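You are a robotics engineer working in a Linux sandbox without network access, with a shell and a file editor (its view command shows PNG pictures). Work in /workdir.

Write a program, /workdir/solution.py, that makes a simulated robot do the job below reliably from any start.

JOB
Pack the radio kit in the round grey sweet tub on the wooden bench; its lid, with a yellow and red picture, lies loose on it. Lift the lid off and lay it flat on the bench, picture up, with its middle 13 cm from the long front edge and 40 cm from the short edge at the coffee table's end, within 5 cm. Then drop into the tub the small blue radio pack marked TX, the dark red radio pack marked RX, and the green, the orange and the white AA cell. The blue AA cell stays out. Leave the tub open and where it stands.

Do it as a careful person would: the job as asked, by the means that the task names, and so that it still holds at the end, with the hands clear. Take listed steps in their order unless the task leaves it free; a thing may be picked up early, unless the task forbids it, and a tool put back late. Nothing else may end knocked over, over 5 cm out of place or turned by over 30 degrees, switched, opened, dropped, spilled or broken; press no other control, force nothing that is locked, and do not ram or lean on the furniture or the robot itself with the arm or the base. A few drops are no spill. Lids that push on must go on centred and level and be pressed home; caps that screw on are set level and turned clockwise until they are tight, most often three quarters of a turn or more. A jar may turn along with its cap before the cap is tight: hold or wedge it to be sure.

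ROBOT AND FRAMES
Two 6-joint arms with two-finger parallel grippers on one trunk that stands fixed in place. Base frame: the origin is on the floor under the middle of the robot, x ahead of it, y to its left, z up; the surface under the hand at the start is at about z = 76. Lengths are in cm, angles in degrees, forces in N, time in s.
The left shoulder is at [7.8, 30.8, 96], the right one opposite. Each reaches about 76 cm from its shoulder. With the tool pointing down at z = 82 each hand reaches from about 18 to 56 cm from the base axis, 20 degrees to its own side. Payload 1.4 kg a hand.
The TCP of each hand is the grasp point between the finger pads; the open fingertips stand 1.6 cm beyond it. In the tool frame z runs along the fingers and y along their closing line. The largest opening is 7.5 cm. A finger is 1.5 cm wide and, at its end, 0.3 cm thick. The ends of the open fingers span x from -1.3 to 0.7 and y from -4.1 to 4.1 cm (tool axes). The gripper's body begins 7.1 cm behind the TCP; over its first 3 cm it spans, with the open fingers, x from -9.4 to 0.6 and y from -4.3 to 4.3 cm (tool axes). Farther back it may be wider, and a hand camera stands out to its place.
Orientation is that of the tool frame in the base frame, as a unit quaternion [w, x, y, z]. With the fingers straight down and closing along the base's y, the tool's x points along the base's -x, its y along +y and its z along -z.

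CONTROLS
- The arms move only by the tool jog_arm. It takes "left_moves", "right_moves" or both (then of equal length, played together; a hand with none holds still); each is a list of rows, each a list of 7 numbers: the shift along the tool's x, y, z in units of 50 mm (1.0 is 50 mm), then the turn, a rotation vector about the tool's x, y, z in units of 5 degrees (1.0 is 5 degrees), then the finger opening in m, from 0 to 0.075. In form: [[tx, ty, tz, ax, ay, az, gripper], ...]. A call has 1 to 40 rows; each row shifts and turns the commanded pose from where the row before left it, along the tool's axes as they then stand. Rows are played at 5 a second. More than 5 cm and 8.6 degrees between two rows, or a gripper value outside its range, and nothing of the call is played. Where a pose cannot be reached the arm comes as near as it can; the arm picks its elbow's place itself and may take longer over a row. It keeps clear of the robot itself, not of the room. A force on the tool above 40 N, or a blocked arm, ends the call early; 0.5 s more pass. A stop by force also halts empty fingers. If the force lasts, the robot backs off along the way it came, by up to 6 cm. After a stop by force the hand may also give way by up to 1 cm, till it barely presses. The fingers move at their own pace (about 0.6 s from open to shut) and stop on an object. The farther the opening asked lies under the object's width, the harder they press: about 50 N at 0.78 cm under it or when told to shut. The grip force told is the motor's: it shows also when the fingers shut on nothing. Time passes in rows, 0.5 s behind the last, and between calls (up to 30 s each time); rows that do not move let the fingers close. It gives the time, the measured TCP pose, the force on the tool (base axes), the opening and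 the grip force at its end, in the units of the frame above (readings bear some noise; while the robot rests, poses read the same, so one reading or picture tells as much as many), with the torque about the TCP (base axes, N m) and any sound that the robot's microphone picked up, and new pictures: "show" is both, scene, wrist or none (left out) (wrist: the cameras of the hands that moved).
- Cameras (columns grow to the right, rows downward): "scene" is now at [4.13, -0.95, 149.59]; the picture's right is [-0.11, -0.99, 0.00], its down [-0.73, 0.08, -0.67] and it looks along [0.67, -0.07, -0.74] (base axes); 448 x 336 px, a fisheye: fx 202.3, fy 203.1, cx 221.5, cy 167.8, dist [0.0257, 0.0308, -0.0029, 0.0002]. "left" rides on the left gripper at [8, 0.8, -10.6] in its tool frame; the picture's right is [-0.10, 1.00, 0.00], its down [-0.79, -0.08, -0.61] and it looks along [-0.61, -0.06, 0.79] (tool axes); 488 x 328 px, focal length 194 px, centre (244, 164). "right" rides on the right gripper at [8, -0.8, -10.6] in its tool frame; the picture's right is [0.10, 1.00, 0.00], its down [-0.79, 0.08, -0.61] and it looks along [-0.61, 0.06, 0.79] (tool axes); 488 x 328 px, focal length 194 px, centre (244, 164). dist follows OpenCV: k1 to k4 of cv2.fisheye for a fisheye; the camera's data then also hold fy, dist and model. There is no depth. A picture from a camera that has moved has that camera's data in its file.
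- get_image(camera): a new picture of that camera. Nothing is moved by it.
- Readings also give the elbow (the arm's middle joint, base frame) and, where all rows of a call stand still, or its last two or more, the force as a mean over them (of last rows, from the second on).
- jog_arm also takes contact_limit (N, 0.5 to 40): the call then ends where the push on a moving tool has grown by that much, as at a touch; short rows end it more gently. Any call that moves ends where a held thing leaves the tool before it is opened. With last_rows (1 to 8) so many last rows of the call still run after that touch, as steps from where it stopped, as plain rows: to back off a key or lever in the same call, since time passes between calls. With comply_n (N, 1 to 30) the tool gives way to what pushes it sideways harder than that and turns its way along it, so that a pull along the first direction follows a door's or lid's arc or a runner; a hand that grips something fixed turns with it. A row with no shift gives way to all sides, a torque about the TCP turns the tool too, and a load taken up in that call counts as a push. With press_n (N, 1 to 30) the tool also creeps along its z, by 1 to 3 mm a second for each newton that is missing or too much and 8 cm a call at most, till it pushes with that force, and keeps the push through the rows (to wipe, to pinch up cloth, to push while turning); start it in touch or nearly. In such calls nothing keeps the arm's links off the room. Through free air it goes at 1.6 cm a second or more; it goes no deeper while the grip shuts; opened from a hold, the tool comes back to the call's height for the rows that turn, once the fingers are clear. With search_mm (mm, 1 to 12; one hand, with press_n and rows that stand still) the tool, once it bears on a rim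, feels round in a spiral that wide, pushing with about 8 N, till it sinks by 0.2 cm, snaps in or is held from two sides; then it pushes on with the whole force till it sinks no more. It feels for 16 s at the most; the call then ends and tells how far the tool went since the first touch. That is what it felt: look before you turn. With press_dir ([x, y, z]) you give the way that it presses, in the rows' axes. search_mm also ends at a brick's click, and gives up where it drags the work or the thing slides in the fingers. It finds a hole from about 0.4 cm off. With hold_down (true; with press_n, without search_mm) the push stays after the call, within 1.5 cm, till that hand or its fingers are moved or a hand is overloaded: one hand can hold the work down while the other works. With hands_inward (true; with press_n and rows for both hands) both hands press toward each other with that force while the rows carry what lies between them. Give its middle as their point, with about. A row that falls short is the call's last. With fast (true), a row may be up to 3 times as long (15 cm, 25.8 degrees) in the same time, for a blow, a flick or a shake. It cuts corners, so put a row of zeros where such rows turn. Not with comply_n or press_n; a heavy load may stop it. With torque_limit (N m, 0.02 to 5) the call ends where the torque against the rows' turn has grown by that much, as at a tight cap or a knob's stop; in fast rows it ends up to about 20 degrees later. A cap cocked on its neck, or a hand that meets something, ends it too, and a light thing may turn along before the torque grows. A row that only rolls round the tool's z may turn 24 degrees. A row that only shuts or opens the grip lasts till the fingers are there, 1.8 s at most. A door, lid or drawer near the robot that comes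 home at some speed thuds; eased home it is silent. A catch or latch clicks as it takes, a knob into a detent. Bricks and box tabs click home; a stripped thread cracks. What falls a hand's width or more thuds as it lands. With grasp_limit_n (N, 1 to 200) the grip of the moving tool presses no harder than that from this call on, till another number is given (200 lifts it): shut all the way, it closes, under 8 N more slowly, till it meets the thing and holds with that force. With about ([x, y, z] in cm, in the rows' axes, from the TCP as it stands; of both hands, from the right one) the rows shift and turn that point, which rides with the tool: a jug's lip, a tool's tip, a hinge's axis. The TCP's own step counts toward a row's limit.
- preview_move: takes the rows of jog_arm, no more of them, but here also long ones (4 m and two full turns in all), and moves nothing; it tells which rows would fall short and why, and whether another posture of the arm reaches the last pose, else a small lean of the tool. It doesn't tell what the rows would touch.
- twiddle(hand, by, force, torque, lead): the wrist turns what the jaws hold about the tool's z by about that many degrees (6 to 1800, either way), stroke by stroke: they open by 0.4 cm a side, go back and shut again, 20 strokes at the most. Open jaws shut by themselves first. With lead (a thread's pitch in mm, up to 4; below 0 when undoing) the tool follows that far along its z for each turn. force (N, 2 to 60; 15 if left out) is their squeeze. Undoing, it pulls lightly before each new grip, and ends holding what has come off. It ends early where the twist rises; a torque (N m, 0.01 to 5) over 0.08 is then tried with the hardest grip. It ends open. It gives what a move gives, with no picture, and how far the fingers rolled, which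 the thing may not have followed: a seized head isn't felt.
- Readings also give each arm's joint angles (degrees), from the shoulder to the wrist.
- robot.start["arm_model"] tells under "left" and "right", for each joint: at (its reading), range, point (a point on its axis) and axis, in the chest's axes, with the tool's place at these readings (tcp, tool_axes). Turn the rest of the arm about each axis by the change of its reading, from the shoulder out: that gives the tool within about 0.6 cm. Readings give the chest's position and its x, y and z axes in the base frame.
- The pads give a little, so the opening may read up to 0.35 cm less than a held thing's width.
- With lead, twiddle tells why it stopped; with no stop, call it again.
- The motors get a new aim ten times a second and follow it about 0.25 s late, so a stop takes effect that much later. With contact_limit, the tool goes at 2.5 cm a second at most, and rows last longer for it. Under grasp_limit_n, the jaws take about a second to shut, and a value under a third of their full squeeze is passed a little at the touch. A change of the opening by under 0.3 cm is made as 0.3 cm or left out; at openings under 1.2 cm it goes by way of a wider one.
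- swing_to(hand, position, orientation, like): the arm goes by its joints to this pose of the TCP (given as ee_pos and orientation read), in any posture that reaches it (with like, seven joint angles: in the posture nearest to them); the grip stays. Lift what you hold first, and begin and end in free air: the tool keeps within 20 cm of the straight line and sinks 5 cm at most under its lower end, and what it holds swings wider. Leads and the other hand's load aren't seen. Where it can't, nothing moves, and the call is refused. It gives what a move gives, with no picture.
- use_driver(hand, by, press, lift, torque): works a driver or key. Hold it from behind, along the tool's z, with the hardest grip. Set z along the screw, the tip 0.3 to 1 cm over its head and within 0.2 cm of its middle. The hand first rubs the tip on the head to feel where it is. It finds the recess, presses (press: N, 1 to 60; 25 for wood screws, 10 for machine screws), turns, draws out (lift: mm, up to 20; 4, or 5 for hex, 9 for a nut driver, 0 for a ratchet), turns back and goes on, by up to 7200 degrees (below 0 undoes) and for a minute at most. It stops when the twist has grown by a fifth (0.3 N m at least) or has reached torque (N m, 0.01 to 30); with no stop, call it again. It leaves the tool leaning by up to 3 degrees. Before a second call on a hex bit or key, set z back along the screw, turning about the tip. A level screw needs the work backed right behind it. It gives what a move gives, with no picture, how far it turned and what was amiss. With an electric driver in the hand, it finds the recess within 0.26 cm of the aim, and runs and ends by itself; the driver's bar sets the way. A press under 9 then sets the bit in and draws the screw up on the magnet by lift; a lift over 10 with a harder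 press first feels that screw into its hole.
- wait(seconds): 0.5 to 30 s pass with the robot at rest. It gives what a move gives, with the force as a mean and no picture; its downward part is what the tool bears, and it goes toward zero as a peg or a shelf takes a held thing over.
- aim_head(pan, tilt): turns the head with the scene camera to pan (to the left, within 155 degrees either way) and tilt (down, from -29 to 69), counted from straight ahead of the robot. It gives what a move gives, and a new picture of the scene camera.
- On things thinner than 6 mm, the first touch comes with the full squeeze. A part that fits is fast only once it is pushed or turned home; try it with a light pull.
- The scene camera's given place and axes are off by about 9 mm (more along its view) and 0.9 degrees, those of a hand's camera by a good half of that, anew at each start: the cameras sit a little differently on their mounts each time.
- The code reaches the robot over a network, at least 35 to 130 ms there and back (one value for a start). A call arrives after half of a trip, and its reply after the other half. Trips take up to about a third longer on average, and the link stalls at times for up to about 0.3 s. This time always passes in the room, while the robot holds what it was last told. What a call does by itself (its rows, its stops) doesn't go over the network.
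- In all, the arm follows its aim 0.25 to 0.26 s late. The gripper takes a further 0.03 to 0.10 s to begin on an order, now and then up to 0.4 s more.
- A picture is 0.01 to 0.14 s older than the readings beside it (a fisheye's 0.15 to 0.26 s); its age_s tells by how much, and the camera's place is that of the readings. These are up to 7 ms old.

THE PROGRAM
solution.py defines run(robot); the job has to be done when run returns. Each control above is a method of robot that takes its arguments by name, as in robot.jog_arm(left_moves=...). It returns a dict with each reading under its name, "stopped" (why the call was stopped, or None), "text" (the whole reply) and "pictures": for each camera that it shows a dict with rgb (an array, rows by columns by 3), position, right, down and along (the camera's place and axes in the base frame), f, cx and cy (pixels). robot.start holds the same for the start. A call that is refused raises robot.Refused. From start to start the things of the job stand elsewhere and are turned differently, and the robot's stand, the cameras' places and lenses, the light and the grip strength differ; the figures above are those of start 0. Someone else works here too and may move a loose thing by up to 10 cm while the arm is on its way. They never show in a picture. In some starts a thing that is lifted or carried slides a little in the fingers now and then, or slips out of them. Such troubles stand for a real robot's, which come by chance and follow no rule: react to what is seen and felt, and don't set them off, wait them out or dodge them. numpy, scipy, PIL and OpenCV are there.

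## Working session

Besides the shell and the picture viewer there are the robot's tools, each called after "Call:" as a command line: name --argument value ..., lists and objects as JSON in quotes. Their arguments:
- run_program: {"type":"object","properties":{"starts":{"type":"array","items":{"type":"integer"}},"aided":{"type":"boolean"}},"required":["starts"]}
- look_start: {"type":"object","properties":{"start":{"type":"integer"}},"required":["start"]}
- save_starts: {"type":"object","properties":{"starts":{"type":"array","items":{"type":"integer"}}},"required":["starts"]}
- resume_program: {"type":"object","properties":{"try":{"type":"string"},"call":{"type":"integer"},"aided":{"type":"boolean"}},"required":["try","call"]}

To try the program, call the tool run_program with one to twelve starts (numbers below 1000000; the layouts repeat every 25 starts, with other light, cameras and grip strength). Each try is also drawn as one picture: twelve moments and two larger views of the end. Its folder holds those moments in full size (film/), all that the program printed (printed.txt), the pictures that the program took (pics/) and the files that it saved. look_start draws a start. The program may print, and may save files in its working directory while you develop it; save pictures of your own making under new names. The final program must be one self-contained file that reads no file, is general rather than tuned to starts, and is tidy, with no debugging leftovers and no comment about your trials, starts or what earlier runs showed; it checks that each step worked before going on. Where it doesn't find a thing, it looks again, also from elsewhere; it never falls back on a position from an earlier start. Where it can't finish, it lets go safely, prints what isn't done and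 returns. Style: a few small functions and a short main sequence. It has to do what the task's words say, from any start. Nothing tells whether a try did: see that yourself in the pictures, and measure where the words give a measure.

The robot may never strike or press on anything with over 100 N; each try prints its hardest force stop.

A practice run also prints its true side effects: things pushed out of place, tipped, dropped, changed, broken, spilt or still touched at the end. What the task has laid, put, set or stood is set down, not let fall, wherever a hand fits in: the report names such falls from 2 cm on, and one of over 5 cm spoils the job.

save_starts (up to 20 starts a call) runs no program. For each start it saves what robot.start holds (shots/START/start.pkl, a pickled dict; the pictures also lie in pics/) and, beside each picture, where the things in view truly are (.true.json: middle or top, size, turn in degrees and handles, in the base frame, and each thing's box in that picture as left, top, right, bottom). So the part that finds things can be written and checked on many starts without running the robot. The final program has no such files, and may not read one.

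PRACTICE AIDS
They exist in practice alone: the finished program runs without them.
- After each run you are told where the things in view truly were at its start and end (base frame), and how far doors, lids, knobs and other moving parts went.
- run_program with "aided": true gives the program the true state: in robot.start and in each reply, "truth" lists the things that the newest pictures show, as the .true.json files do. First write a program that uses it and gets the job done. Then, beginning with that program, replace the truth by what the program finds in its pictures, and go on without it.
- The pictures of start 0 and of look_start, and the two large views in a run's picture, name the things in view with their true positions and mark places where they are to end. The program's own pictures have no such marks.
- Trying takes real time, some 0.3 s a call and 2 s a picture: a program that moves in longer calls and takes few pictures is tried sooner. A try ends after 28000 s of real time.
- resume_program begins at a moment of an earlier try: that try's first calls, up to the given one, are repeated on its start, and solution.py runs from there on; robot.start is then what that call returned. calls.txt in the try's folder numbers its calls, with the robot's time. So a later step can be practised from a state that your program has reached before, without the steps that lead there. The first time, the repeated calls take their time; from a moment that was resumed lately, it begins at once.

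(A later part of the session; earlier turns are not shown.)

View /workdir/pics/m_scene.png

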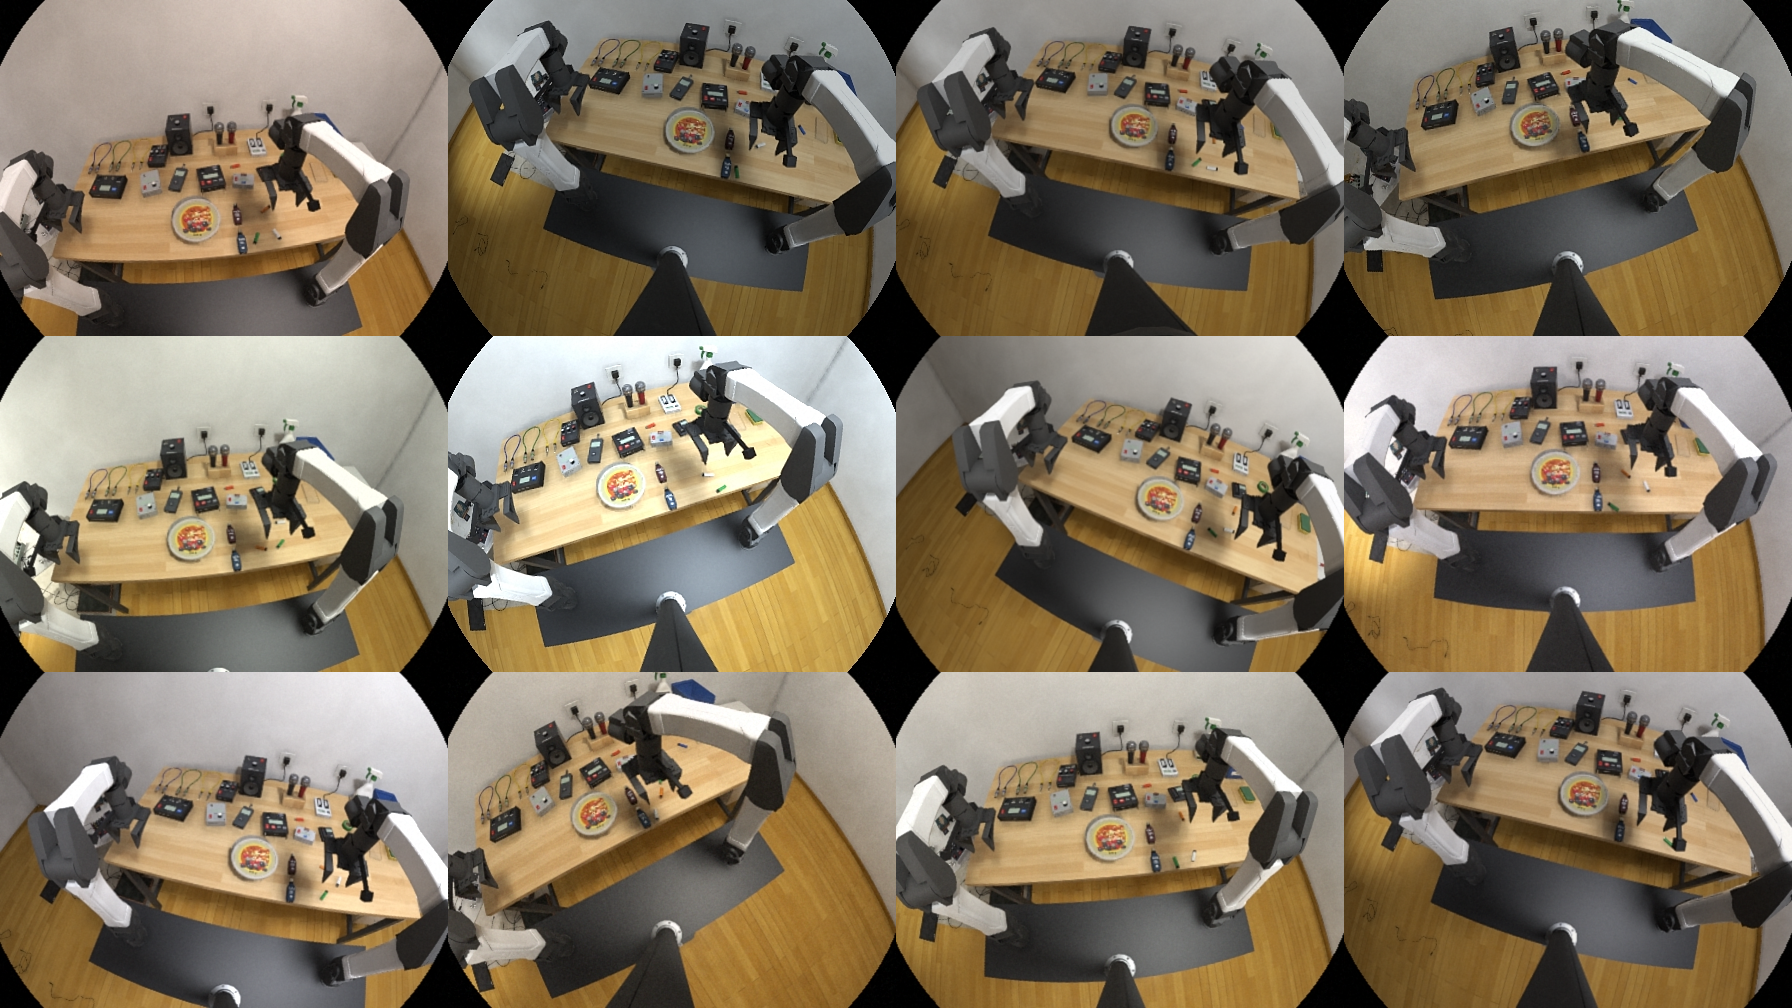

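View /workdir/pics/m_right.png

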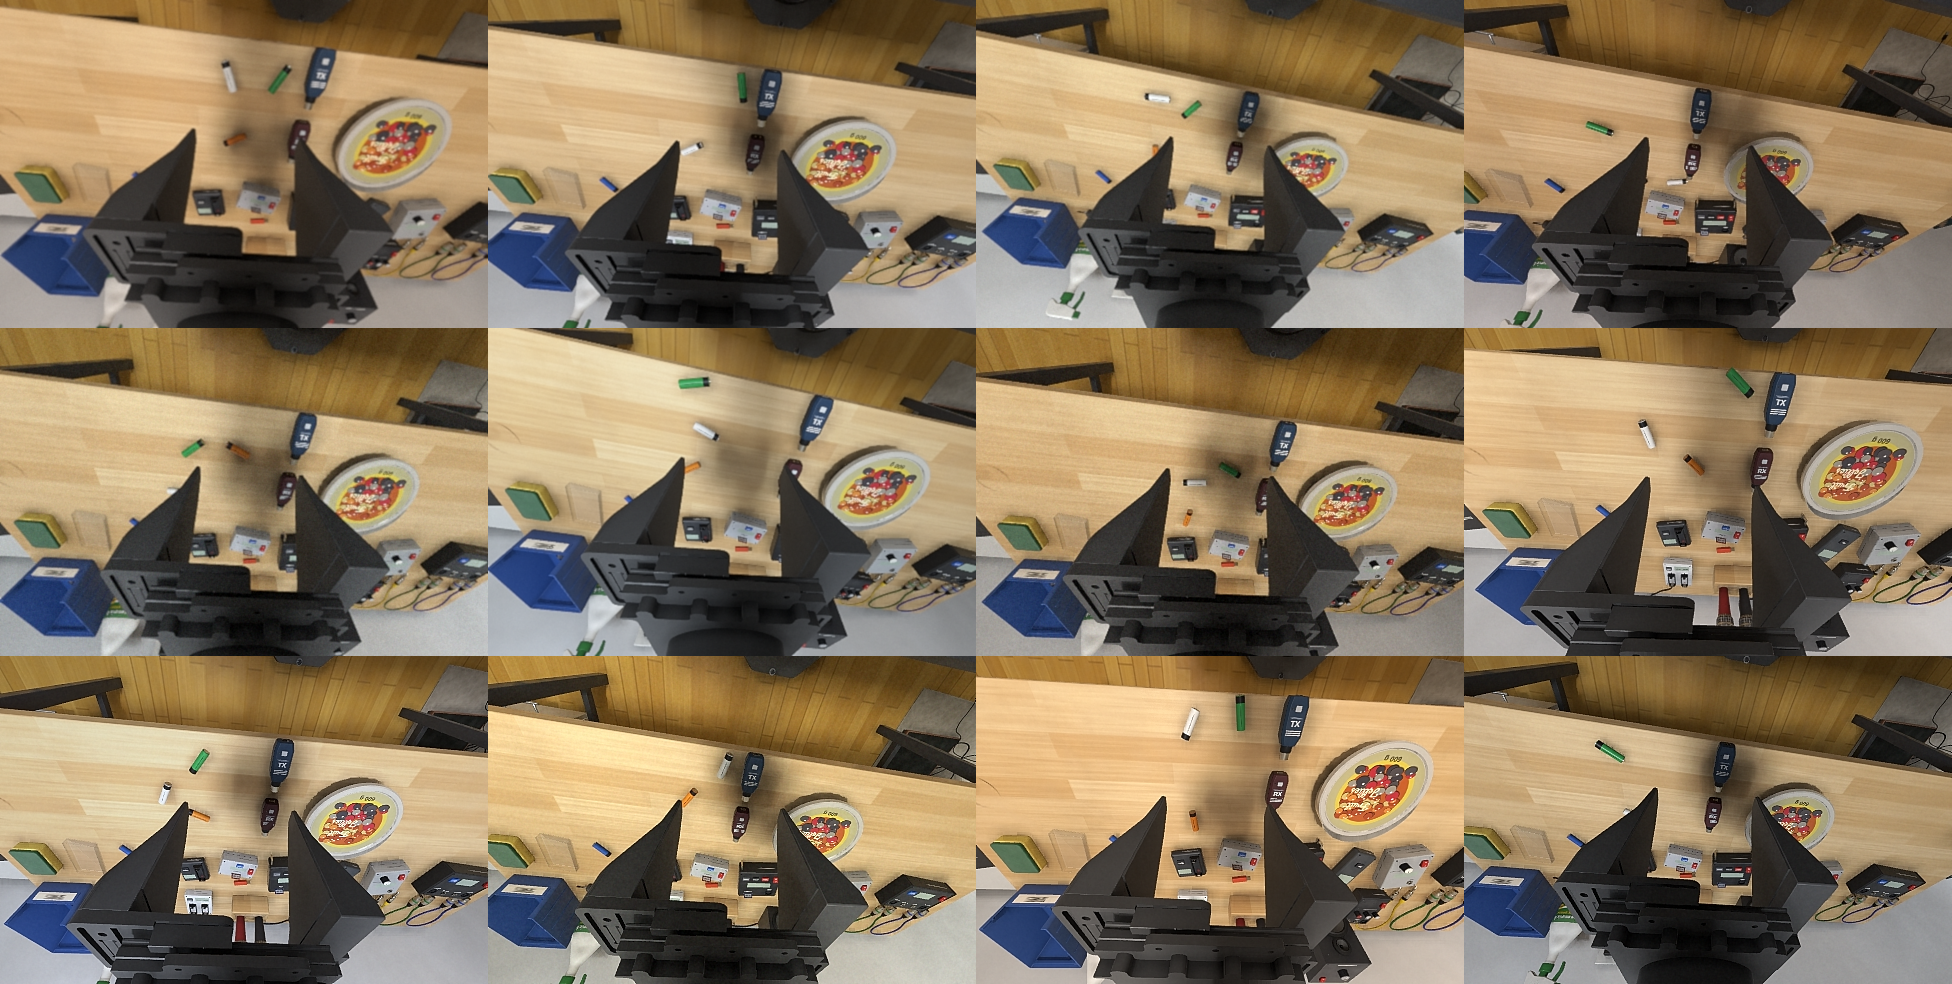

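```bash
cd /workdir; cat > cams.py <<'E'
import pickle,numpy as np
from scipy.spatial.transform import Rotation as Rt
np.set_printoptions(precision=3,suppress=True,linewidth=200)
for i in range(20):
    s=pickle.load(open(f'shots/{i}/start.pkl','rb'))
    for h in ['left','right']:
        q=s[h+'_orientation'];R=Rt.from_quat(q[1:]+q[:1]).as_matrix();p=np.array(s[h+'_ee_pos'])
        c=s['pictures'][h]
        print(i,h,R.T@(c['position']-p),R.T@c['along'],R.T@c['right'],c['f'],c['cx'],c['cy'],c['rgb'].shape)
    c=s['pictures']['scene'];print('   ',c['position'],c['f'],c['cx'],c['cy'],c['dist'],c['rgb'].shape)
E
python3 cams.py
python3 - <<'E'
from PIL import Image
M=Image.new('RGB',(1952,1312))
for k,(i,c) in enumerate([(7,'right'),(10,'right'),(7,'left'),(15,'left')]):
    M.paste(Image.open(f'/workdir/shots/{i}/pics/000_{c}.png').resize((976,656),Image.LANCZOS),((k%2)*976,(k//2)*656))
M.save('/workdir/pics/m1.png')
E
```

```text
0 left [  7.99    0.761 -10.629] [-0.609 -0.062  0.79 ] [-0.098  0.995  0.002] 193.7 244.0 164.0 (328, 488, 3)
0 right [  7.795  -0.91  -10.699] [-0.609  0.058  0.791] [0.096 0.995 0.001] 193.7 244.0 164.0 (328, 488, 3)
    [  4.13  -0.95 149.59] 202.3 221.5 167.8 [ 0.026  0.031 -0.003  0.   ] (336, 448, 3)
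1 left [  7.988   0.743 -10.602] [-0.609 -0.061  0.791] [-0.099  0.995  0.001] 193.7 244.0 164.0 (328, 488, 3)
1 right [  7.827  -0.82  -10.743] [-0.609  0.06   0.791] [ 0.097  0.995 -0.001] 193.7 244.0 164.0 (328, 488, 3)
    [  1.27   1.49 146.83] 202.3 221.5 167.8 [ 0.026  0.031 -0.003  0.   ] (336, 448, 3)
2 left [  7.911   0.777 -10.576] [-0.609 -0.059  0.791] [-0.097  0.995 -0.001] 193.7 244.0 164.0 (328, 488, 3)
2 right [  7.791  -0.588 -10.477] [-0.61   0.059  0.79 ] [0.098 0.995 0.001] 193.7 244.0 164.0 (328, 488, 3)
    [  1.33   1.19 146.83] 202.3 221.5 167.8 [ 0.026  0.031 -0.003  0.   ] (336, 448, 3)
3 left [  7.968   0.793 -10.602] [-0.61  -0.063  0.79 ] [-0.098  0.995  0.003] 193.7 244.0 164.0 (328, 488, 3)
3 right [  7.786  -0.692 -10.744] [-0.608  0.058  0.792] [0.098 0.995 0.003] 193.7 244.0 164.0 (328, 488, 3)
    [  1.24  -1.6  146.83] 202.3 221.5 167.8 [ 0.026  0.031 -0.003  0.   ] (336, 448, 3)
4 left [  7.936   0.779 -10.598] [-0.609 -0.058  0.791] [-0.096  0.995 -0.   ] 193.7 244.0 164.0 (328, 488, 3)
4 right [  7.877  -0.934 -10.719] [-0.609  0.061  0.791] [ 0.098  0.995 -0.002] 193.7 244.0 164.0 (328, 488, 3)
    [  3.94  -1.12 149.36] 202.3 221.5 167.8 [ 0.026  0.031 -0.003  0.   ] (336, 448, 3)
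5 left [  7.954   0.79  -10.612] [-0.61 -0.06  0.79] [-0.099  0.995 -0.001] 193.7 244.0 164.0 (328, 488, 3)
5 right [  8.226  -0.69  -10.561] [-0.61   0.058  0.79 ] [0.097 0.995 0.002] 193.7 244.0 164.0 (328, 488, 3)
    [  1.14  -1.91 146.82] 202.3 221.5 167.8 [ 0.026  0.031 -0.003  0.   ] (336, 448, 3)
6 left [  7.938   0.812 -10.622] [-0.61  -0.061  0.79 ] [-0.099  0.995  0.001] 193.7 244.0 164.0 (328, 488, 3)
6 right [  8.107  -0.781 -10.723] [-0.61   0.058  0.79 ] [0.097 0.995 0.001] 193.7 244.0 164.0 (328, 488, 3)
    [  2.1    3.15 147.96] 202.3 221.5 167.8 [ 0.026  0.031 -0.003  0.   ] (336, 448, 3)
7 left [  7.93    0.801 -10.618] [-0.609 -0.061  0.791] [-0.1    0.995 -0.   ] 193.7 244.0 164.0 (328, 488, 3)
7 right [  7.927  -0.62  -10.701] [-0.608  0.061  0.792] [ 0.098  0.995 -0.002] 193.7 244.0 164.0 (328, 488, 3)
    [  1.46   0.07 146.82] 202.3 221.5 167.8 [ 0.026  0.031 -0.003  0.   ] (336, 448, 3)
8 left [  7.923   0.757 -10.641] [-0.609 -0.061  0.791] [-0.099  0.995  0.001] 193.7 244.0 164.0 (328, 488, 3)
8 right [  7.911  -0.596 -10.738] [-0.608  0.058  0.792] [0.097 0.995 0.001] 193.7 244.0 164.0 (328, 488, 3)
    [  3.25   1.77 148.64] 202.3 221.5 167.8 [ 0.026  0.031 -0.003  0.   ] (336, 448, 3)
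9 left [  7.961   0.761 -10.643] [-0.609 -0.06   0.791] [-0.098  0.995  0.   ] 193.7 244.0 164.0 (328, 488, 3)
9 right [  7.818  -0.887 -10.735] [-0.609  0.058  0.791] [0.097 0.995 0.001] 193.7 244.0 164.0 (328, 488, 3)
    [  0.74  -2.89 146.84] 202.3 221.5 167.8 [ 0.026  0.031 -0.003  0.   ] (336, 448, 3)
10 left [  7.935   0.798 -10.628] [-0.612 -0.059  0.789] [-0.096  0.995 -0.   ] 193.7 244.0 164.0 (328, 488, 3)
10 right [  7.983  -0.616 -10.744] [-0.609  0.062  0.791] [ 0.1    0.995 -0.002] 193.7 244.0 164.0 (328, 488, 3)
    [  2.57  -0.6  147.74] 202.3 221.5 167.8 [ 0.026  0.031 -0.003  0.   ] (336, 448, 3)
11 left [  8.024   0.81  -10.612] [-0.609 -0.061  0.791] [-0.099  0.995  0.001] 193.7 244.0 164.0 (328, 488, 3)
11 right [  8.029  -0.944 -10.71 ] [-0.609  0.058  0.791] [0.097 0.995 0.001] 193.7 244.0 164.0 (328, 488, 3)
    [  1.27   1.48 146.82] 202.3 221.5 167.8 [ 0.026  0.031 -0.003  0.   ] (336, 448, 3)
12 left [  7.967   0.749 -10.612] [-0.61  -0.058  0.79 ] [-0.096  0.995 -0.001] 193.7 244.0 164.0 (328, 488, 3)
12 right [  7.846  -0.667 -10.72 ] [-0.609  0.06   0.791] [ 0.098  0.995 -0.   ] 193.7 244.0 164.0 (328, 488, 3)
    [  1.03  -2.23 146.82] 202.3 221.5 167.8 [ 0.026  0.031 -0.003  0.   ] (336, 448, 3)
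13 left [  7.946   0.778 -10.629] [-0.609 -0.06   0.791] [-0.098  0.995  0.   ] 193.7 244.0 164.0 (328, 488, 3)
13 right [  7.801  -0.775 -10.681] [-0.609  0.06   0.791] [0.098 0.995 0.   ] 193.7 244.0 164.0 (328, 488, 3)
    [  4.69   1.86 150.81] 202.3 221.5 167.8 [ 0.026  0.031 -0.003  0.   ] (336, 448, 3)
14 left [  7.914   0.826 -10.636] [-0.609 -0.062  0.791] [-0.1    0.995  0.001] 193.7 244.0 164.0 (328, 488, 3)
14 right [  7.716  -0.798 -10.216] [-0.609  0.059  0.791] [0.097 0.995 0.001] 193.7 244.0 164.0 (328, 488, 3)
    [  0.75   2.85 146.83] 202.3 221.5 167.8 [ 0.026  0.031 -0.003  0.   ] (336, 448, 3)
15 left [  7.927   0.776 -10.626] [-0.61 -0.06  0.79] [-0.099  0.995  0.   ] 193.7 244.0 164.0 (328, 488, 3)
15 right [  7.851  -0.558 -10.735] [-0.608  0.059  0.792] [0.097 0.995 0.001] 193.7 244.0 164.0 (328, 488, 3)
    [  1.67   0.97 147.04] 202.3 221.5 167.8 [ 0.026  0.031 -0.003  0.   ] (336, 448, 3)
16 left [  7.898   0.759 -10.586] [-0.609 -0.061  0.791] [-0.099  0.995  0.   ] 193.7 244.0 164.0 (328, 488, 3)
16 right [  7.836  -0.634 -10.713] [-0.61   0.058  0.79 ] [ 0.095  0.995 -0.   ] 193.7 244.0 164.0 (328, 488, 3)
    [  1.79  -2.23 147.36] 202.3 221.5 167.8 [ 0.026  0.031 -0.003  0.   ] (336, 448, 3)
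17 left [  7.953   0.775 -10.612] [-0.61 -0.06  0.79] [-0.099  0.995 -0.   ] 193.7 244.0 164.0 (328, 488, 3)
17 right [  7.858  -0.91  -10.708] [-0.609  0.058  0.791] [0.096 0.995 0.001] 193.7 244.0 164.0 (328, 488, 3)
    [  1.44   0.46 146.82] 202.3 221.5 167.8 [ 0.026  0.031 -0.003  0.   ] (336, 448, 3)
18 left [  7.941   0.731 -10.623] [-0.608 -0.06   0.791] [-0.097  0.995  0.001] 193.7 244.0 164.0 (328, 488, 3)
18 right [  7.819  -0.701 -10.704] [-0.609  0.059  0.791] [0.098 0.995 0.002] 193.7 244.0 164.0 (328, 488, 3)
    [  1.8    0.04 147.08] 202.3 221.5 167.8 [ 0.026  0.031 -0.003  0.   ] (336, 448, 3)
19 left [  7.937   0.784 -10.617] [-0.611 -0.06   0.79 ] [-0.099  0.995 -0.001] 193.7 244.0 164.0 (328, 488, 3)
19 right [  7.909  -0.62  -10.695] [-0.609  0.059  0.791] [0.097 0.995 0.001] 193.7 244.0 164.0 (328, 488, 3)
    [  1.43   0.55 146.83] 202.3 221.5 167.8 [ 0.026  0.031 -0.003  0.   ] (336, 448, 3)
```

View /workdir/pics/m1.png

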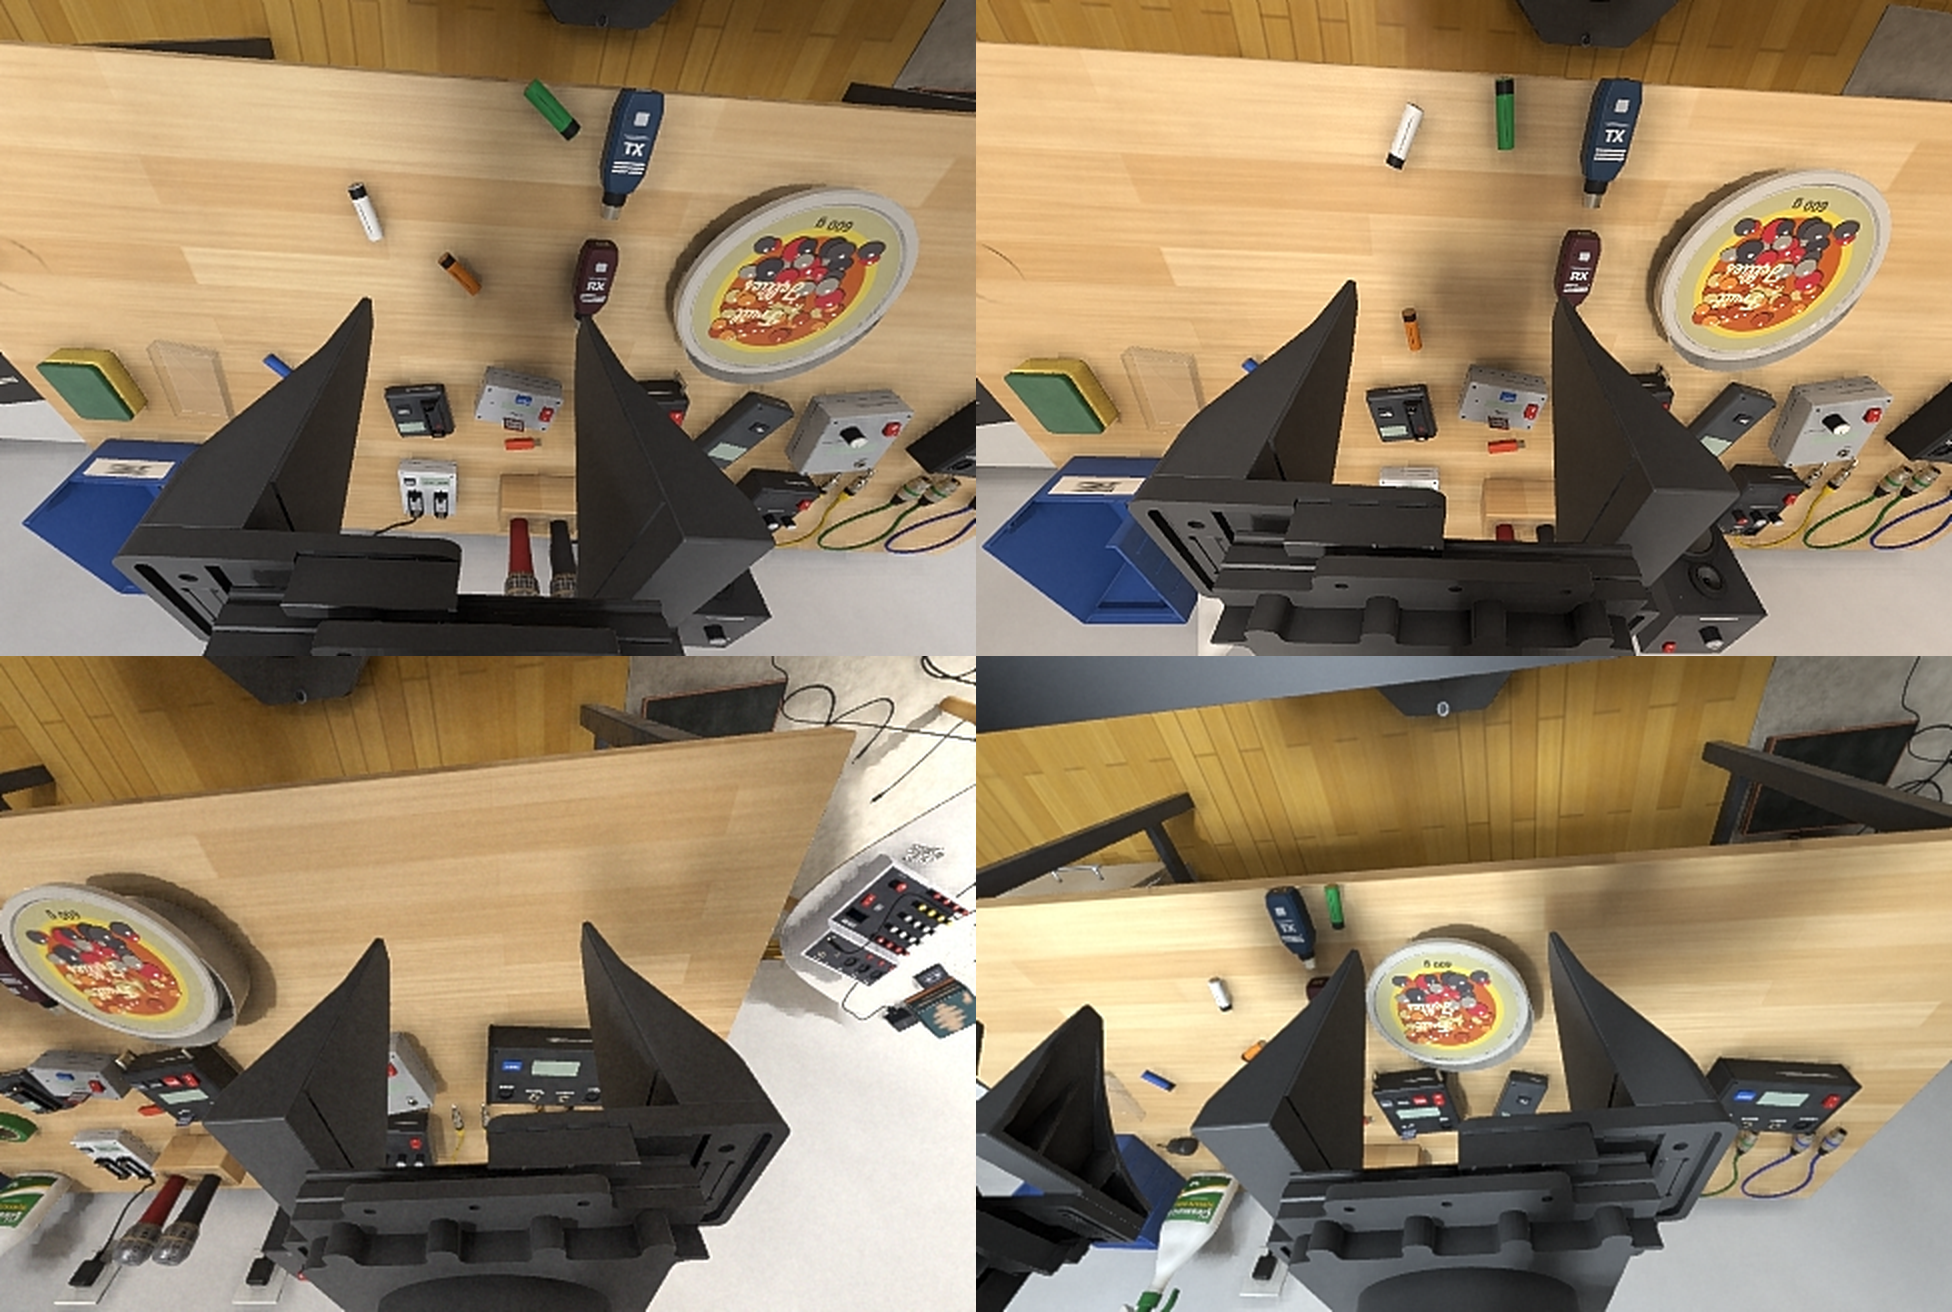

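```bash
cd /workdir; mkdir -p dev; cat > dev/kin.py <<'E'
import pickle,numpy as np
from scipy.spatial.transform import Rotation as Rt
from scipy.optimize import least_squares
np.set_printoptions(precision=1,suppress=True,linewidth=200)
S=pickle.load(open('/workdir/shots/0/start.pkl','rb'))
AM=S['arm_model'];J=[0,1,3,4,5,6]
def fk(h,q,pts=False):
    m=AM[h];R=np.eye(3);t=np.array([0,0,96.]);P=[]
    for k,j in enumerate(J):
        a=np.array(m['axis'][j]);p=np.array(m['point'][j]);P.append(R@p+t)
        r=Rt.from_rotvec(a/np.linalg.norm(a)*np.radians(q[k]-m['at'][j])).as_matrix()
        t=t+R@(p-r@p);R=R@r
    out=(R@np.array(m['tcp'])+t,R@np.array(m['tool_axes']).T)
    return out+(P,) if pts else out
def ik(h,p,R,q0=None):
    m=AM[h];lo=np.array([m['range'][j][0] for j in J]);hi=np.array([m['range'][j][1] for j in J])
    def f(q):
        a,b=fk(h,q);return np.r_[a-p,20*Rt.from_matrix(b@R.T).as_rotvec()]
    best=None
    for s in ([q0] if q0 is not None else [[0,30,100,30,90,0],[30,60,120,-60,90,80],[30,60,120,-60,90,-80]]):
        r=least_squares(f,np.clip(s,lo+.1,hi-.1),bounds=(lo,hi))
        if best is None or r.cost<best.cost-1e-3:best=r
    return best.x,np.sqrt(2*best.cost)
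def side(az,pitch,s):
    a,b=np.radians([az,pitch]);z=np.array([np.cos(a)*np.cos(b),np.sin(a)*np.cos(b),-np.sin(b)])
    x=s*np.array([-np.sin(a),np.cos(a),0]);return np.c_[x,np.cross(z,x),z]
if __name__=='__main__':
  for name,c,z in [('grasp',(40.7,4),81.3),('put',(40,30),77.5)]:
    for h in ['left','right']:
      for az in [-90,-60,-30,0,25,45,70,90]:
        for pitch in [5,25]:
          for s in [1,-1]:
            R=side(az,pitch,s);p=np.r_[np.array(c)-8.7*np.array([np.cos(np.radians(az)),np.sin(np.radians(az))]),z]
            q,e=ik(h,p,R)
            if e<.3:
                P=fk(h,q,True)[2];print(name,h,az,pitch,s,q,'elbow',P[2],'wrist',P[3],P[4])
E
python3 dev/kin.py
```

```text
grasp left -90 5 -1 [  1.1  55.3 105.1   7.6   5.1  12.1] elbow [ 29.7  29.6 111. ] wrist [43.6 29.3 90. ] [49.  29.2 83.6]
grasp left -90 25 -1 [  3.3  46.5 104.5  22.1  25.2   7.7] elbow [ 27.1  28.8 114.2] wrist [44.2 27.8 95.7] [49.  27.6 88.8]
grasp left -60 25 1 [  21.8   37.2  165.4  -81.9   56.  -108.4] elbow [ 22.7  23.3 117. ] wrist [19.1 24.8 92.1] [26.9 21.6 91.7]
grasp left -60 25 -1 [  6.9  34.5 150.1 -56.7  43.5  60.6] elbow [ 22.8  28.  117.8] wrist [26.8 27.5 92.9] [35.  26.5 91.4]
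grasp left -30 25 1 [ 56.4  38.2 163.3 -84.  113.8 -78.1] elbow [ 16.1  14.7 116.7] wrist [14.3 17.5 91.7] [18.9 10.6 91.8]
grasp left 0 5 1 [ 72.8  57.8 135.1 -86.4 162.1 -74.3] elbow [ 13.2   6.7 110.1] wrist [13.3  6.4 84.8] [15.8 -1.5 86.5]
grasp left 0 25 1 [ 70.2  36.2 133.3 -25.4 148.5 -40.4] elbow [ 11.9  13.4 117.3] wrist [15.4  3.7 94.3] [18.  -3.4 90.7]
grasp left 25 5 1 [ 71.4  75.7  63.4  88.  171.9  47.4] elbow [ 14.8   3.9 102.5] wrist [ 21.4 -15.6  87.9] [ 20.5 -13.1  80. ]
grasp left 25 5 -1 [  73.2   66.1   92.3   83.2  170.4 -118. ] elbow [ 13.5   5.  106.7] wrist [17.8 -9.  86.1] [16.4 -4.6 79.1]
grasp left 25 25 1 [ 69.4  55.8  85.   48.6 154.6  10.4] elbow [ 14.4   7.7 110.8] wrist [ 21.4 -11.2  95.6] [ 22.4 -13.7  87.7]
grasp right 0 5 1 [ 72.3  57.7 136.8 -88.  161.7 105.7] elbow [ 13.4  -6.8 110.1] wrist [13.3 -7.1 84.9] [15.8  0.7 86.6]
grasp right 0 5 -1 [ 76.2  59.8 116.  -65.6 165.3 -70.5] elbow [ 11.9  -5.9 109.3] wrist [13.8  1.6 85.3] [15.8  9.7 86.5]
grasp right 0 25 -1 [ 74.1  45.1 110.8  -6.3 150.7 -34. ] elbow [ 11.7 -10.1 114.6] wrist [15.9  4.8 94.7] [17.9 11.7 90.3]
grasp right 25 25 1 [ 53.   37.3 155.4 -74.9 115.2 102.7] elbow [ 16.8 -15.6 117. ] wrist [ 17.1 -15.3  91.8] [22.1 -8.6 91.8]
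grasp right 25 25 -1 [ 68.   37.8 142.9 -58.1 128.2 -68.5] elbow [ 12.8 -13.2 116.9] wrist [15.  -7.8 92.3] [18.1 -0.1 91.7]
grasp right 45 25 1 [ 33.8  38.3 154.9 -77.7  79.9  85.2] elbow [ 21.2 -19.8 116.7] wrist [ 21.5 -19.6  91.5] [ 28.4 -15.   91.9]
grasp right 45 25 -1 [ 53.9  38.3 155.3 -78.4  98.1 -86.2] elbow [ 16.8 -15.1 116.7] wrist [ 16.8 -15.1  91.5] [21.8 -8.3 91.9]
grasp right 70 25 1 [ 18.3  38.4 136.8 -48.2  44.7  61.9] elbow [ 23.5 -24.2 116.7] wrist [ 31.1 -21.7  92.8] [ 39.  -19.1  91.5]
grasp right 70 25 -1 [  30.4   36.2  152.8  -67.8   54.7 -109.3] elbow [ 21.2 -21.1 117.3] wrist [ 23.  -20.   92.2] [ 30.2 -15.8  91.7]
grasp right 90 5 1 [ 12.6  59.8 114.6 -62.5  13.5  68.7] elbow [ 30.2 -24.6 109.3] wrist [ 38.4 -22.8  85.5] [ 46.5 -20.9  86.4]
grasp right 90 5 -1 [  16.1   57.5  135.8  -85.7   16.8 -106.8] elbow [ 29.3 -23.3 110.2] wrist [ 29.5 -23.2  85. ] [ 37.4 -20.9  86.5]
grasp right 90 25 1 [ 14.7  45.9 108.7  -3.1  28.7  31.8] elbow [ 26.3 -24.7 114.4] wrist [ 41.7 -20.7  94.8] [ 48.5 -18.9  90.2]
put left -90 25 1 [-38.8  65.8  83.   84.5  45.  117.7] elbow [ 26.3  46.3 106.8] wrist [40.2 57.5 89. ] [37.4 55.3 81.4]
put left -60 5 -1 [-43.7  75.1  84.7  88.   14.5 -68.5] elbow [ 25.9  49.  102.8] wrist [36.1 58.7 81.9] [32.2 55.  75.4]
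put left -60 25 -1 [-41.3  52.6 106.3  43.9  27.3 -25.4] elbow [ 23.3  45.2 112. ] wrist [34.1 54.7 91.3] [34.7 55.2 83. ]
put left -30 25 -1 [-45.2  40.  154.7 -43.4  28.8  32.1] elbow [ 19.4  43.5 116.2] wrist [19.1 43.2 91. ] [24.  48.2 86.4]
put left 25 25 1 [ 44.5  43.1 160.8 -60.9 148.1 -41.6] elbow [ 20.3  16.  115.3] wrist [17.1 19.1 90.4] [22.6 13.8 86.9]
put left 45 5 1 [ 47.5  58.6 118.5  29.3 174.4  26.5] elbow [ 22.6  11.9 109.7] wrist [27.5  6.6 85.6] [27.6  6.4 77.2]
put left 45 25 1 [ 44.5  42.  131.8   5.1 155.   -1.3] elbow [ 20.   16.2 115.6] wrist [26.2 10.2 91.9] [29.1  7.3 84.6]
put left 70 5 -1 [  46.3   73.    96.1   88.   153.5 -101.5] elbow [ 24.8  10.3 103.7] wrist [32.1  2.7 80.8] [27.7  7.3 75.3]
put left 70 25 1 [ 38.5  60.8  89.2  64.2 149.3  38.3] elbow [ 25.6  14.4 108.9] wrist [39.3  3.6 90.7] [38.6  4.1 82.3]
put left 90 25 -1 [  38.8   65.8   83.    84.5  134.9 -117.7] elbow [ 26.3  13.7 106.8] wrist [40.2  2.5 89. ] [37.4  4.7 81.4]
put right 0 5 1 [ 81.   90.3  45.7 -17.5 169.8 118. ] elbow [10.4 -1.9 95.9] wrist [13.7 19.1 82.4] [15.  27.4 82.4]
put right 25 5 1 [ 74.   76.7  88.3 -67.4 138.8  95.7] elbow [ 13.6  -3.4 102.1] wrist [17.   8.3 79.9] [19.1 15.8 82.9]
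put right 25 5 -1 [ 80.2  87.2  59.7 -48.1 144.8 -82.9] elbow [10.8 -2.  97.3] wrist [14.  16.1 80.1] [15.4 23.9 82.9]
put right 25 25 1 [ 72.7  63.3  89.7 -28.3 132.1 114.9] elbow [ 13.6  -5.6 107.8] wrist [18.5 10.2 88.7] [21.  18.1 87.8]
put right 25 25 -1 [ 78.9  76.3  58.9  -6.8 137.1 -59.9] elbow [ 11.3  -2.9 102.3] wrist [15.5 18.2 89.1] [17.1 26.3 87.6]
put right 45 5 1 [ 63.7  74.   99.4 -78.1 108.7  91.7] elbow [ 18.1  -5.4 103.3] wrist [22.   2.4 79.6] [25.4  9.4 82.9]
put right 45 5 -1 [ 73.9  77.1  88.3 -69.7 118.8 -87.2] elbow [ 13.7  -3.3 101.9] wrist [17.   8.2 79.7] [19.1 15.6 82.9]
put right 45 25 1 [ 63.1  60.1 101.6 -45.5 106.4  97.9] elbow [ 17.2  -7.8 109.2] wrist [23.3  4.2 87.8] [27.1 11.6 88.1]
put right 45 25 -1 [ 73.1  64.3  89.9 -36.3 115.3 -77.3] elbow [ 13.5  -5.3 107.4] wrist [18.2 10.  88. ] [20.6 18.1 88. ]
put right 70 5 1 [ 49.7  75.7  93.1 -73.5  69.8  88.1] elbow [ 23.8  -9.  102.5] wrist [30.7 -0.9 79.6] [35.7  5.  82.9]
put right 70 5 -1 [ 60.7  73.9 100.  -78.8  80.7 -90.8] elbow [ 19.4  -6.1 103.3] wrist [23.6  1.3 79.6] [27.4  8.1 82.9]
put right 70 25 1 [ 50.3  62.6  94.9 -41.1  72.2  81.4] elbow [ 22.2 -10.4 108.2] wrist [31.8  1.1 87.8] [37.1  7.5 88.1]
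put right 70 25 -1 [ 61.   60.1 102.1 -46.8  81.8 -93.8] elbow [ 18.1  -8.2 109.2] wrist [24.5  3.3 87.7] [28.6 10.6 88.1]
put right 90 5 1 [ 42.1  83.   70.7 -56.2  42.4  84.5] elbow [ 26.9 -11.1  99.2] wrist [39.  -0.2 79.9] [44.8  5.1 82.9]
put right 90 5 -1 [ 49.6  75.5  93.1 -72.   49.7 -94.3] elbow [ 23.9  -9.  102.6] wrist [30.8 -0.9 79.8] [35.9  5.1 82.9]
put right 90 25 1 [ 43.3  71.3  71.2 -18.3  48.8  65.9] elbow [ 25.6 -11.5 104.5] wrist [39.9  2.  88.7] [46.   7.8 87.8]
put right 90 25 -1 [  50.8   61.8   95.   -35.7   55.  -109.1] elbow [ 22.  -10.4 108.5] wrist [31.6  1.3 88.3] [36.9  7.8 87.9]
```

```bash
cd /workdir; cat > solution.py <<'E'
import numpy as np, os, sys
from scipy.spatial.transform import Rotation as Rt
np.set_printoptions(precision=2,suppress=True,linewidth=200)
def pose(r,h):
    q=r[h+'_orientation'];return np.array(r[h+'_ee_pos']),Rt.from_quat(q[1:]+q[:1]).as_matrix()
def rows(p0,R0,p1,R1,g,step=3.,ang=6.):
    rv=Rt.from_matrix(R0.T@R1).as_rotvec();n=int(max(1,np.ceil(np.linalg.norm(p1-p0)/step),np.ceil(np.degrees(np.linalg.norm(rv))/ang)))
    out=[]
    for i in range(n):
        R=R0@Rt.from_rotvec(rv*i/n).as_matrix()
        out.append([*map(float,R.T@(p1-p0)/n/5),*map(float,np.degrees(rv)/n/5),g])
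    return out
def side(az,pitch,s):
    a,b=np.radians([az,pitch]);z=np.array([np.cos(a)*np.cos(b),np.sin(a)*np.cos(b),-np.sin(b)])
    x=s*np.array([-np.sin(a),np.cos(a),0]);return np.c_[x,np.cross(z,x),z]
def quat(R):
    q=Rt.from_matrix(R).as_quat();return [float(q[3]),*map(float,q[:3])]
def brief(tag,r,h='right'):
    p,R=pose(r,h);print(tag,r['t'],p,np.degrees(Rt.from_matrix(R@D.T).as_rotvec()),r[h+'_ft_force'],r[h+'_gripper_width'],r[h+'_gripper_force'],r['stopped'])
D=np.diag([-1.,1,-1])
def run(robot):
    print(os.getcwd(),os.path.exists('/workdir/dev'),[a for a in dir(robot) if not a.startswith('_')])
    r=robot.start;brief('start',r)
    for k in range(3):
        r=robot.jog_arm(right_moves=[[0,0,0,0,0,0,.075]]);brief('zero',r)
    print(r['text']);print(list(r))
    p,R=pose(r,'right')
    for az,pi,s in [(45,25,1),(45,25,-1),(10,8,1),(10,8,-1),(0,5,-1),(20,15,-1),(20,15,1)]:
        R1=side(az,pi,s);p1=np.r_[np.array([40.7,4])-8.7*np.array([np.cos(np.radians(az)),np.sin(np.radians(az))]),81.3]
        try:
            a=robot.preview_move(right_moves=rows(p,R,p1,R1,.075,5,8));print(az,pi,s,a['text'])
        except robot.Refused as e: print('refused',e)
    print(list(a))
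    tgt=np.array([38,-38,90.]);r=robot.jog_arm(right_moves=rows(p,R,tgt,D,.075));brief('go',r)
    for k in range(3):
        r=robot.jog_arm(right_moves=[[0,0,0,0,0,0,.075]]);brief('zero',r)
    r=robot.jog_arm(right_moves=[[0,0,.5,0,0,0,.03]]*4,show='both');brief('down10',r)
    for k in range(3):
        r=robot.jog_arm(right_moves=[[0,0,0,0,0,0,.03]]);brief('zero',r)
    for k in range(5):
        r=robot.jog_arm(right_moves=[[0.04,0,0,0,0,0,.03]]);brief('x-2mm',r)
    for k in range(5):
        r=robot.jog_arm(right_moves=[[0,0.04,0,0,0,0,.03]]);brief('y+2mm',r)
    for k in range(5):
        r=robot.jog_arm(right_moves=[[0,0,-0.04,0,0,0,.03]]);brief('z+2mm',r)
    r=robot.jog_arm(right_moves=[[0,0,.06,0,0,0,.03]]*20,contact_limit=5,show='wrist');brief('touch',r);print(r['text'])
    for k in range(3):
        r=robot.jog_arm(right_moves=[[0,0,0,0,0,0,.03]]);brief('zero',r)
    for k in range(8):
        r=robot.jog_arm(right_moves=[[0,0,-0.04,0,0,0,.03]]);brief('z+2mm',r)
    r=robot.jog_arm(right_moves=[[0,0,-.5,0,0,0,0.]]*6,show='wrist');brief('up',r)
    r=robot.aim_head(pan=0,tilt=60);print(r['text'],r.get('truth'))
E
```

```text
(no output)
```

Call:
run_program --starts '[0]' --aided true

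```text
start 0: the program ran to its end; ended at 39 s after 47 calls; force stops 0; side effects: none; picture: runs/003_start0/film.png
truly, at the start (base frame, cm): sweet tub lid middle [40.7, 4.0, 81.3], turned -90.0 degrees; green AA cell middle [32.1, -17.9, 76.7], turned 62.0 degrees; sweet tub middle [43.0, 5.0, 78.5], turned -90.0 degrees; orange AA cell middle [44.5, -24.5, 76.7], turned -150.0 degrees; white AA cell middle [32.5, -26.4, 76.7], turned 111.0 degrees; radio receiver middle [43.5, -12.0, 77.3], turned -90.0 degrees; radio transmitter middle [31.5, -12.0, 77.3], turned -90.0 degrees; radio transmitter power button middle [28.4, -12.0, 78.7], slid to -0.0 (shut 0.0, open 0.2); copy button middle [57.4, -17.1, 79.9], slid to -0.0 (shut 0.0, open 0.2); backup drive power switch middle [59.6, -14.2, 80.0], turned to -12.0 degrees (shut -12.0, open 12.0); cable test button middle [58.6, 42.0, 80.5], slid to -0.0 (shut 0.0, open 0.2); card backup drive middle [59.5, -17.5, 77.8], turned -101.0 degrees; red memory card middle [61.3, -17.9, 79.5], turned -101.0 degrees; erase button middle [59.4, -7.3, 80.5], slid to -0.0 (shut 0.0, open 0.2); cell test button middle [62.0, -31.4, 78.5], slid to -0.0 (shut 0.0, open 0.2); cable tester power switch middle [59.9, 53.1, 80.6], turned to -12.0 degrees (shut -12.0, open 12.0)
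truly, at the end (base frame, cm): sweet tub lid middle [40.7, 4.0, 81.3], turned -90.0 degrees; green AA cell middle [32.1, -17.9, 76.7], turned 62.0 degrees; sweet tub middle [43.0, 5.0, 78.5], turned -90.0 degrees; orange AA cell middle [44.5, -24.5, 76.7], turned -150.0 degrees; white AA cell middle [32.5, -26.4, 76.7], turned 111.0 degrees; radio receiver middle [43.5, -12.0, 77.3], turned -90.0 degrees; radio transmitter middle [31.5, -12.0, 77.3], turned -90.0 degrees; blue AA cell middle [58.0, -45.8, 76.7], turned -55.0 degrees; radio receiver power button middle [40.4, -12.0, 78.7], slid to -0.0 (shut 0.0, open 0.2); radio transmitter power button middle [28.4, -12.0, 78.7], slid to -0.0 (shut 0.0, open 0.2); copy button middle [57.4, -17.1, 79.9], slid to -0.0 (shut 0.0, open 0.2); cell tester middle [63.5, -29.5, 77.6], turned -80.0 degrees; card backup drive middle [59.5, -17.5, 77.8], turned -101.0 degrees; red memory card middle [61.3, -17.9, 79.5], turned -101.0 degrees; backup drive power switch middle [59.6, -14.2, 80.0], turned to -12.0 degrees (shut -12.0, open 12.0); cable test button middle [58.6, 42.0, 80.5], slid to -0.0 (shut 0.0, open 0.2)
truly, parts that move: radio transmitter power button slides from 0 (shut) to 2 (open) mm: -0 at the start, -0 to -0 on the way, -0 at the end; copy button slides from 0 (shut) to 2 (open) mm: -0 at the start, -0 to -0 on the way, -0 at the end; backup drive power switch turns from -12 (shut) to 12 (open) degrees: -12 at the start, -12 to -12 on the way, -12 at the end; cable test button slides from 0 (shut) to 2 (open) mm: -0 at the start, -0 to -0 on the way, -0 at the end; erase button slides from 0 (shut) to 2 (open) mm: -0 at the start, -0 to -0 on the way, -0 at the end; cell test button slides from 0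 (shut) to 2 (open) mm: -0 at the start, -0 to -0 on the way, -0 at the end; cable tester power switch turns from -12 (shut) to 12 (open) degrees: -12 at the start, -12 to -12 on the way, -12 at the end; radio receiver power button slides from 0 (shut) to 2 (open) mm: -0 at the start, -0 to -0 on the way, -0 at the end
0, 0.0, 1.0]]
head pan, tilt: [0.0, 60.0] [{'name': 'sweet tub lid', 'centre': [40.7, 4.0, 81.3], 'size': [18.4, 18.4, 0.5], 'yaw': -90.0, 'tilt': 0, 'foot_top_z': [81.0, 81.5]}, {'name': 'green AA cell', 'centre': [32.1, -17.9, 76.7], 'size': [1.4, 5.0, 1.4], 'yaw': 62.0, 'tilt': 0, 'foot_top_z': [76.0, 77.3]}, {'name': 'sweet tub', 'centre': [43.0, 5.0, 78.5], 'size': [17.6, 17.2, 5.0], 'yaw': -90.0, 'tilt': 0, 'foot_top_z': [76.0, 81.0]}, {'name': 'orange AA cell', 'centre': [44.5, -24.5, 76.7], 'size': [1.4, 5.0, 1.4], 'yaw': -150.0, 'tilt': 0, 'foot_top_z': [76.0, 77.3]}, {'name': 'white AA cell', 'centre': [32.5, -26.4, 76.7], 'size': [1.4, 5.0, 1.4], 'yaw': 111.0, 'tilt': 0, 'foot_top_z': [76.0, 77.3]}, {'name': 'radio receiver', 'centre': [43.5, -12.0, 77.3], 'size': [3.3, 2.7, 9.4], 'yaw': -90.0, 'tilt': 90, 'foot_top_z': [76.0, 78.7]}, {'name': 'radio transmitter', 'centre': [31.5, -12.0, 77.3], 'size': [3.3, 2.7, 9.4], 'yaw': -90.0, 'tilt': 90, 'foot_top_z': [76.0, 78.7]}, {'name': 'blue AA cell', 'centre': [58.0, -45.8, 76.7], 'size': [1.4, 5.0, 1.4], 'yaw': -55.0, 'tilt': 0, 'foot_top_z': [76.0, 77.3]}, {'name': 'radio receiver power button', 'centre': [40.4, -12.0, 78.7], 'handles': [[40.4, -12.0, 78.9]], 'moves': 'slides', 'axis': [0.0, 0.0, -1.0], 'now': -0.0, 'shut_open': [0.0, 0.2]}, {'name': 'radio transmitter power button', 'centre': [28.4, -12.0, 78.7], 'handles': [[28.4, -12.0, 78.9]], 'moves': 'slides', 'axis': [0.0, 0.0, -1.0], 'now':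 -0.0, 'shut_open': [0.0, 0.2]}, {'name': 'copy button', 'centre': [57.4, -17.1, 79.9], 'handles': [[57.4, -17.1, 80.0]], 'moves': 'slides', 'axis': [0.0, 0.0, -1.0], 'now': -0.0, 'shut_open': [0.0, 0.2]}, {'name': 'cell tester', 'centre': [63.5, -29.5, 77.6], 'size': [7.5, 8.5, 3.3], 'yaw': -80.0, 'tilt': 0, 'foot_top_z': [76.0, 79.3]}, {'name': 'card backup drive', 'centre': [59.5, -17.5, 77.8], 'size': [9.4, 6.2, 3.6], 'yaw': -101.0, 'tilt': 0, 'foot_top_z': [76.0, 79.6]}, {'name': 'red memory card', 'centre': [61.3, -17.9, 79.5], 'size': [2.4, 0.2, 3.2], 'yaw': -101.0, 'tilt': 0, 'foot_top_z': [77.9, 81.1]}, {'name': 'backup drive power switch', 'centre': [59.6, -14.2, 80.0], 'handles': [[60.1, -14.3, 80.3]], 'moves': 'turns', 'axis': [0.19, 0.98, 0.0], 'pivot': [59.6, -14.2, 79.6], 'now': -12.0, 'shut_open': [-12.0, 12.0]}, {'name': 'cable test button', 'centre': [58.6, 42.0, 80.5], 'handles': [[58.6, 42.0, 80.6]], 'moves': 'slides', 'axis': [0.0, 0.0, -1.0], 'now': -0.0, 'shut_open': [0.0, 0.2]}]
```

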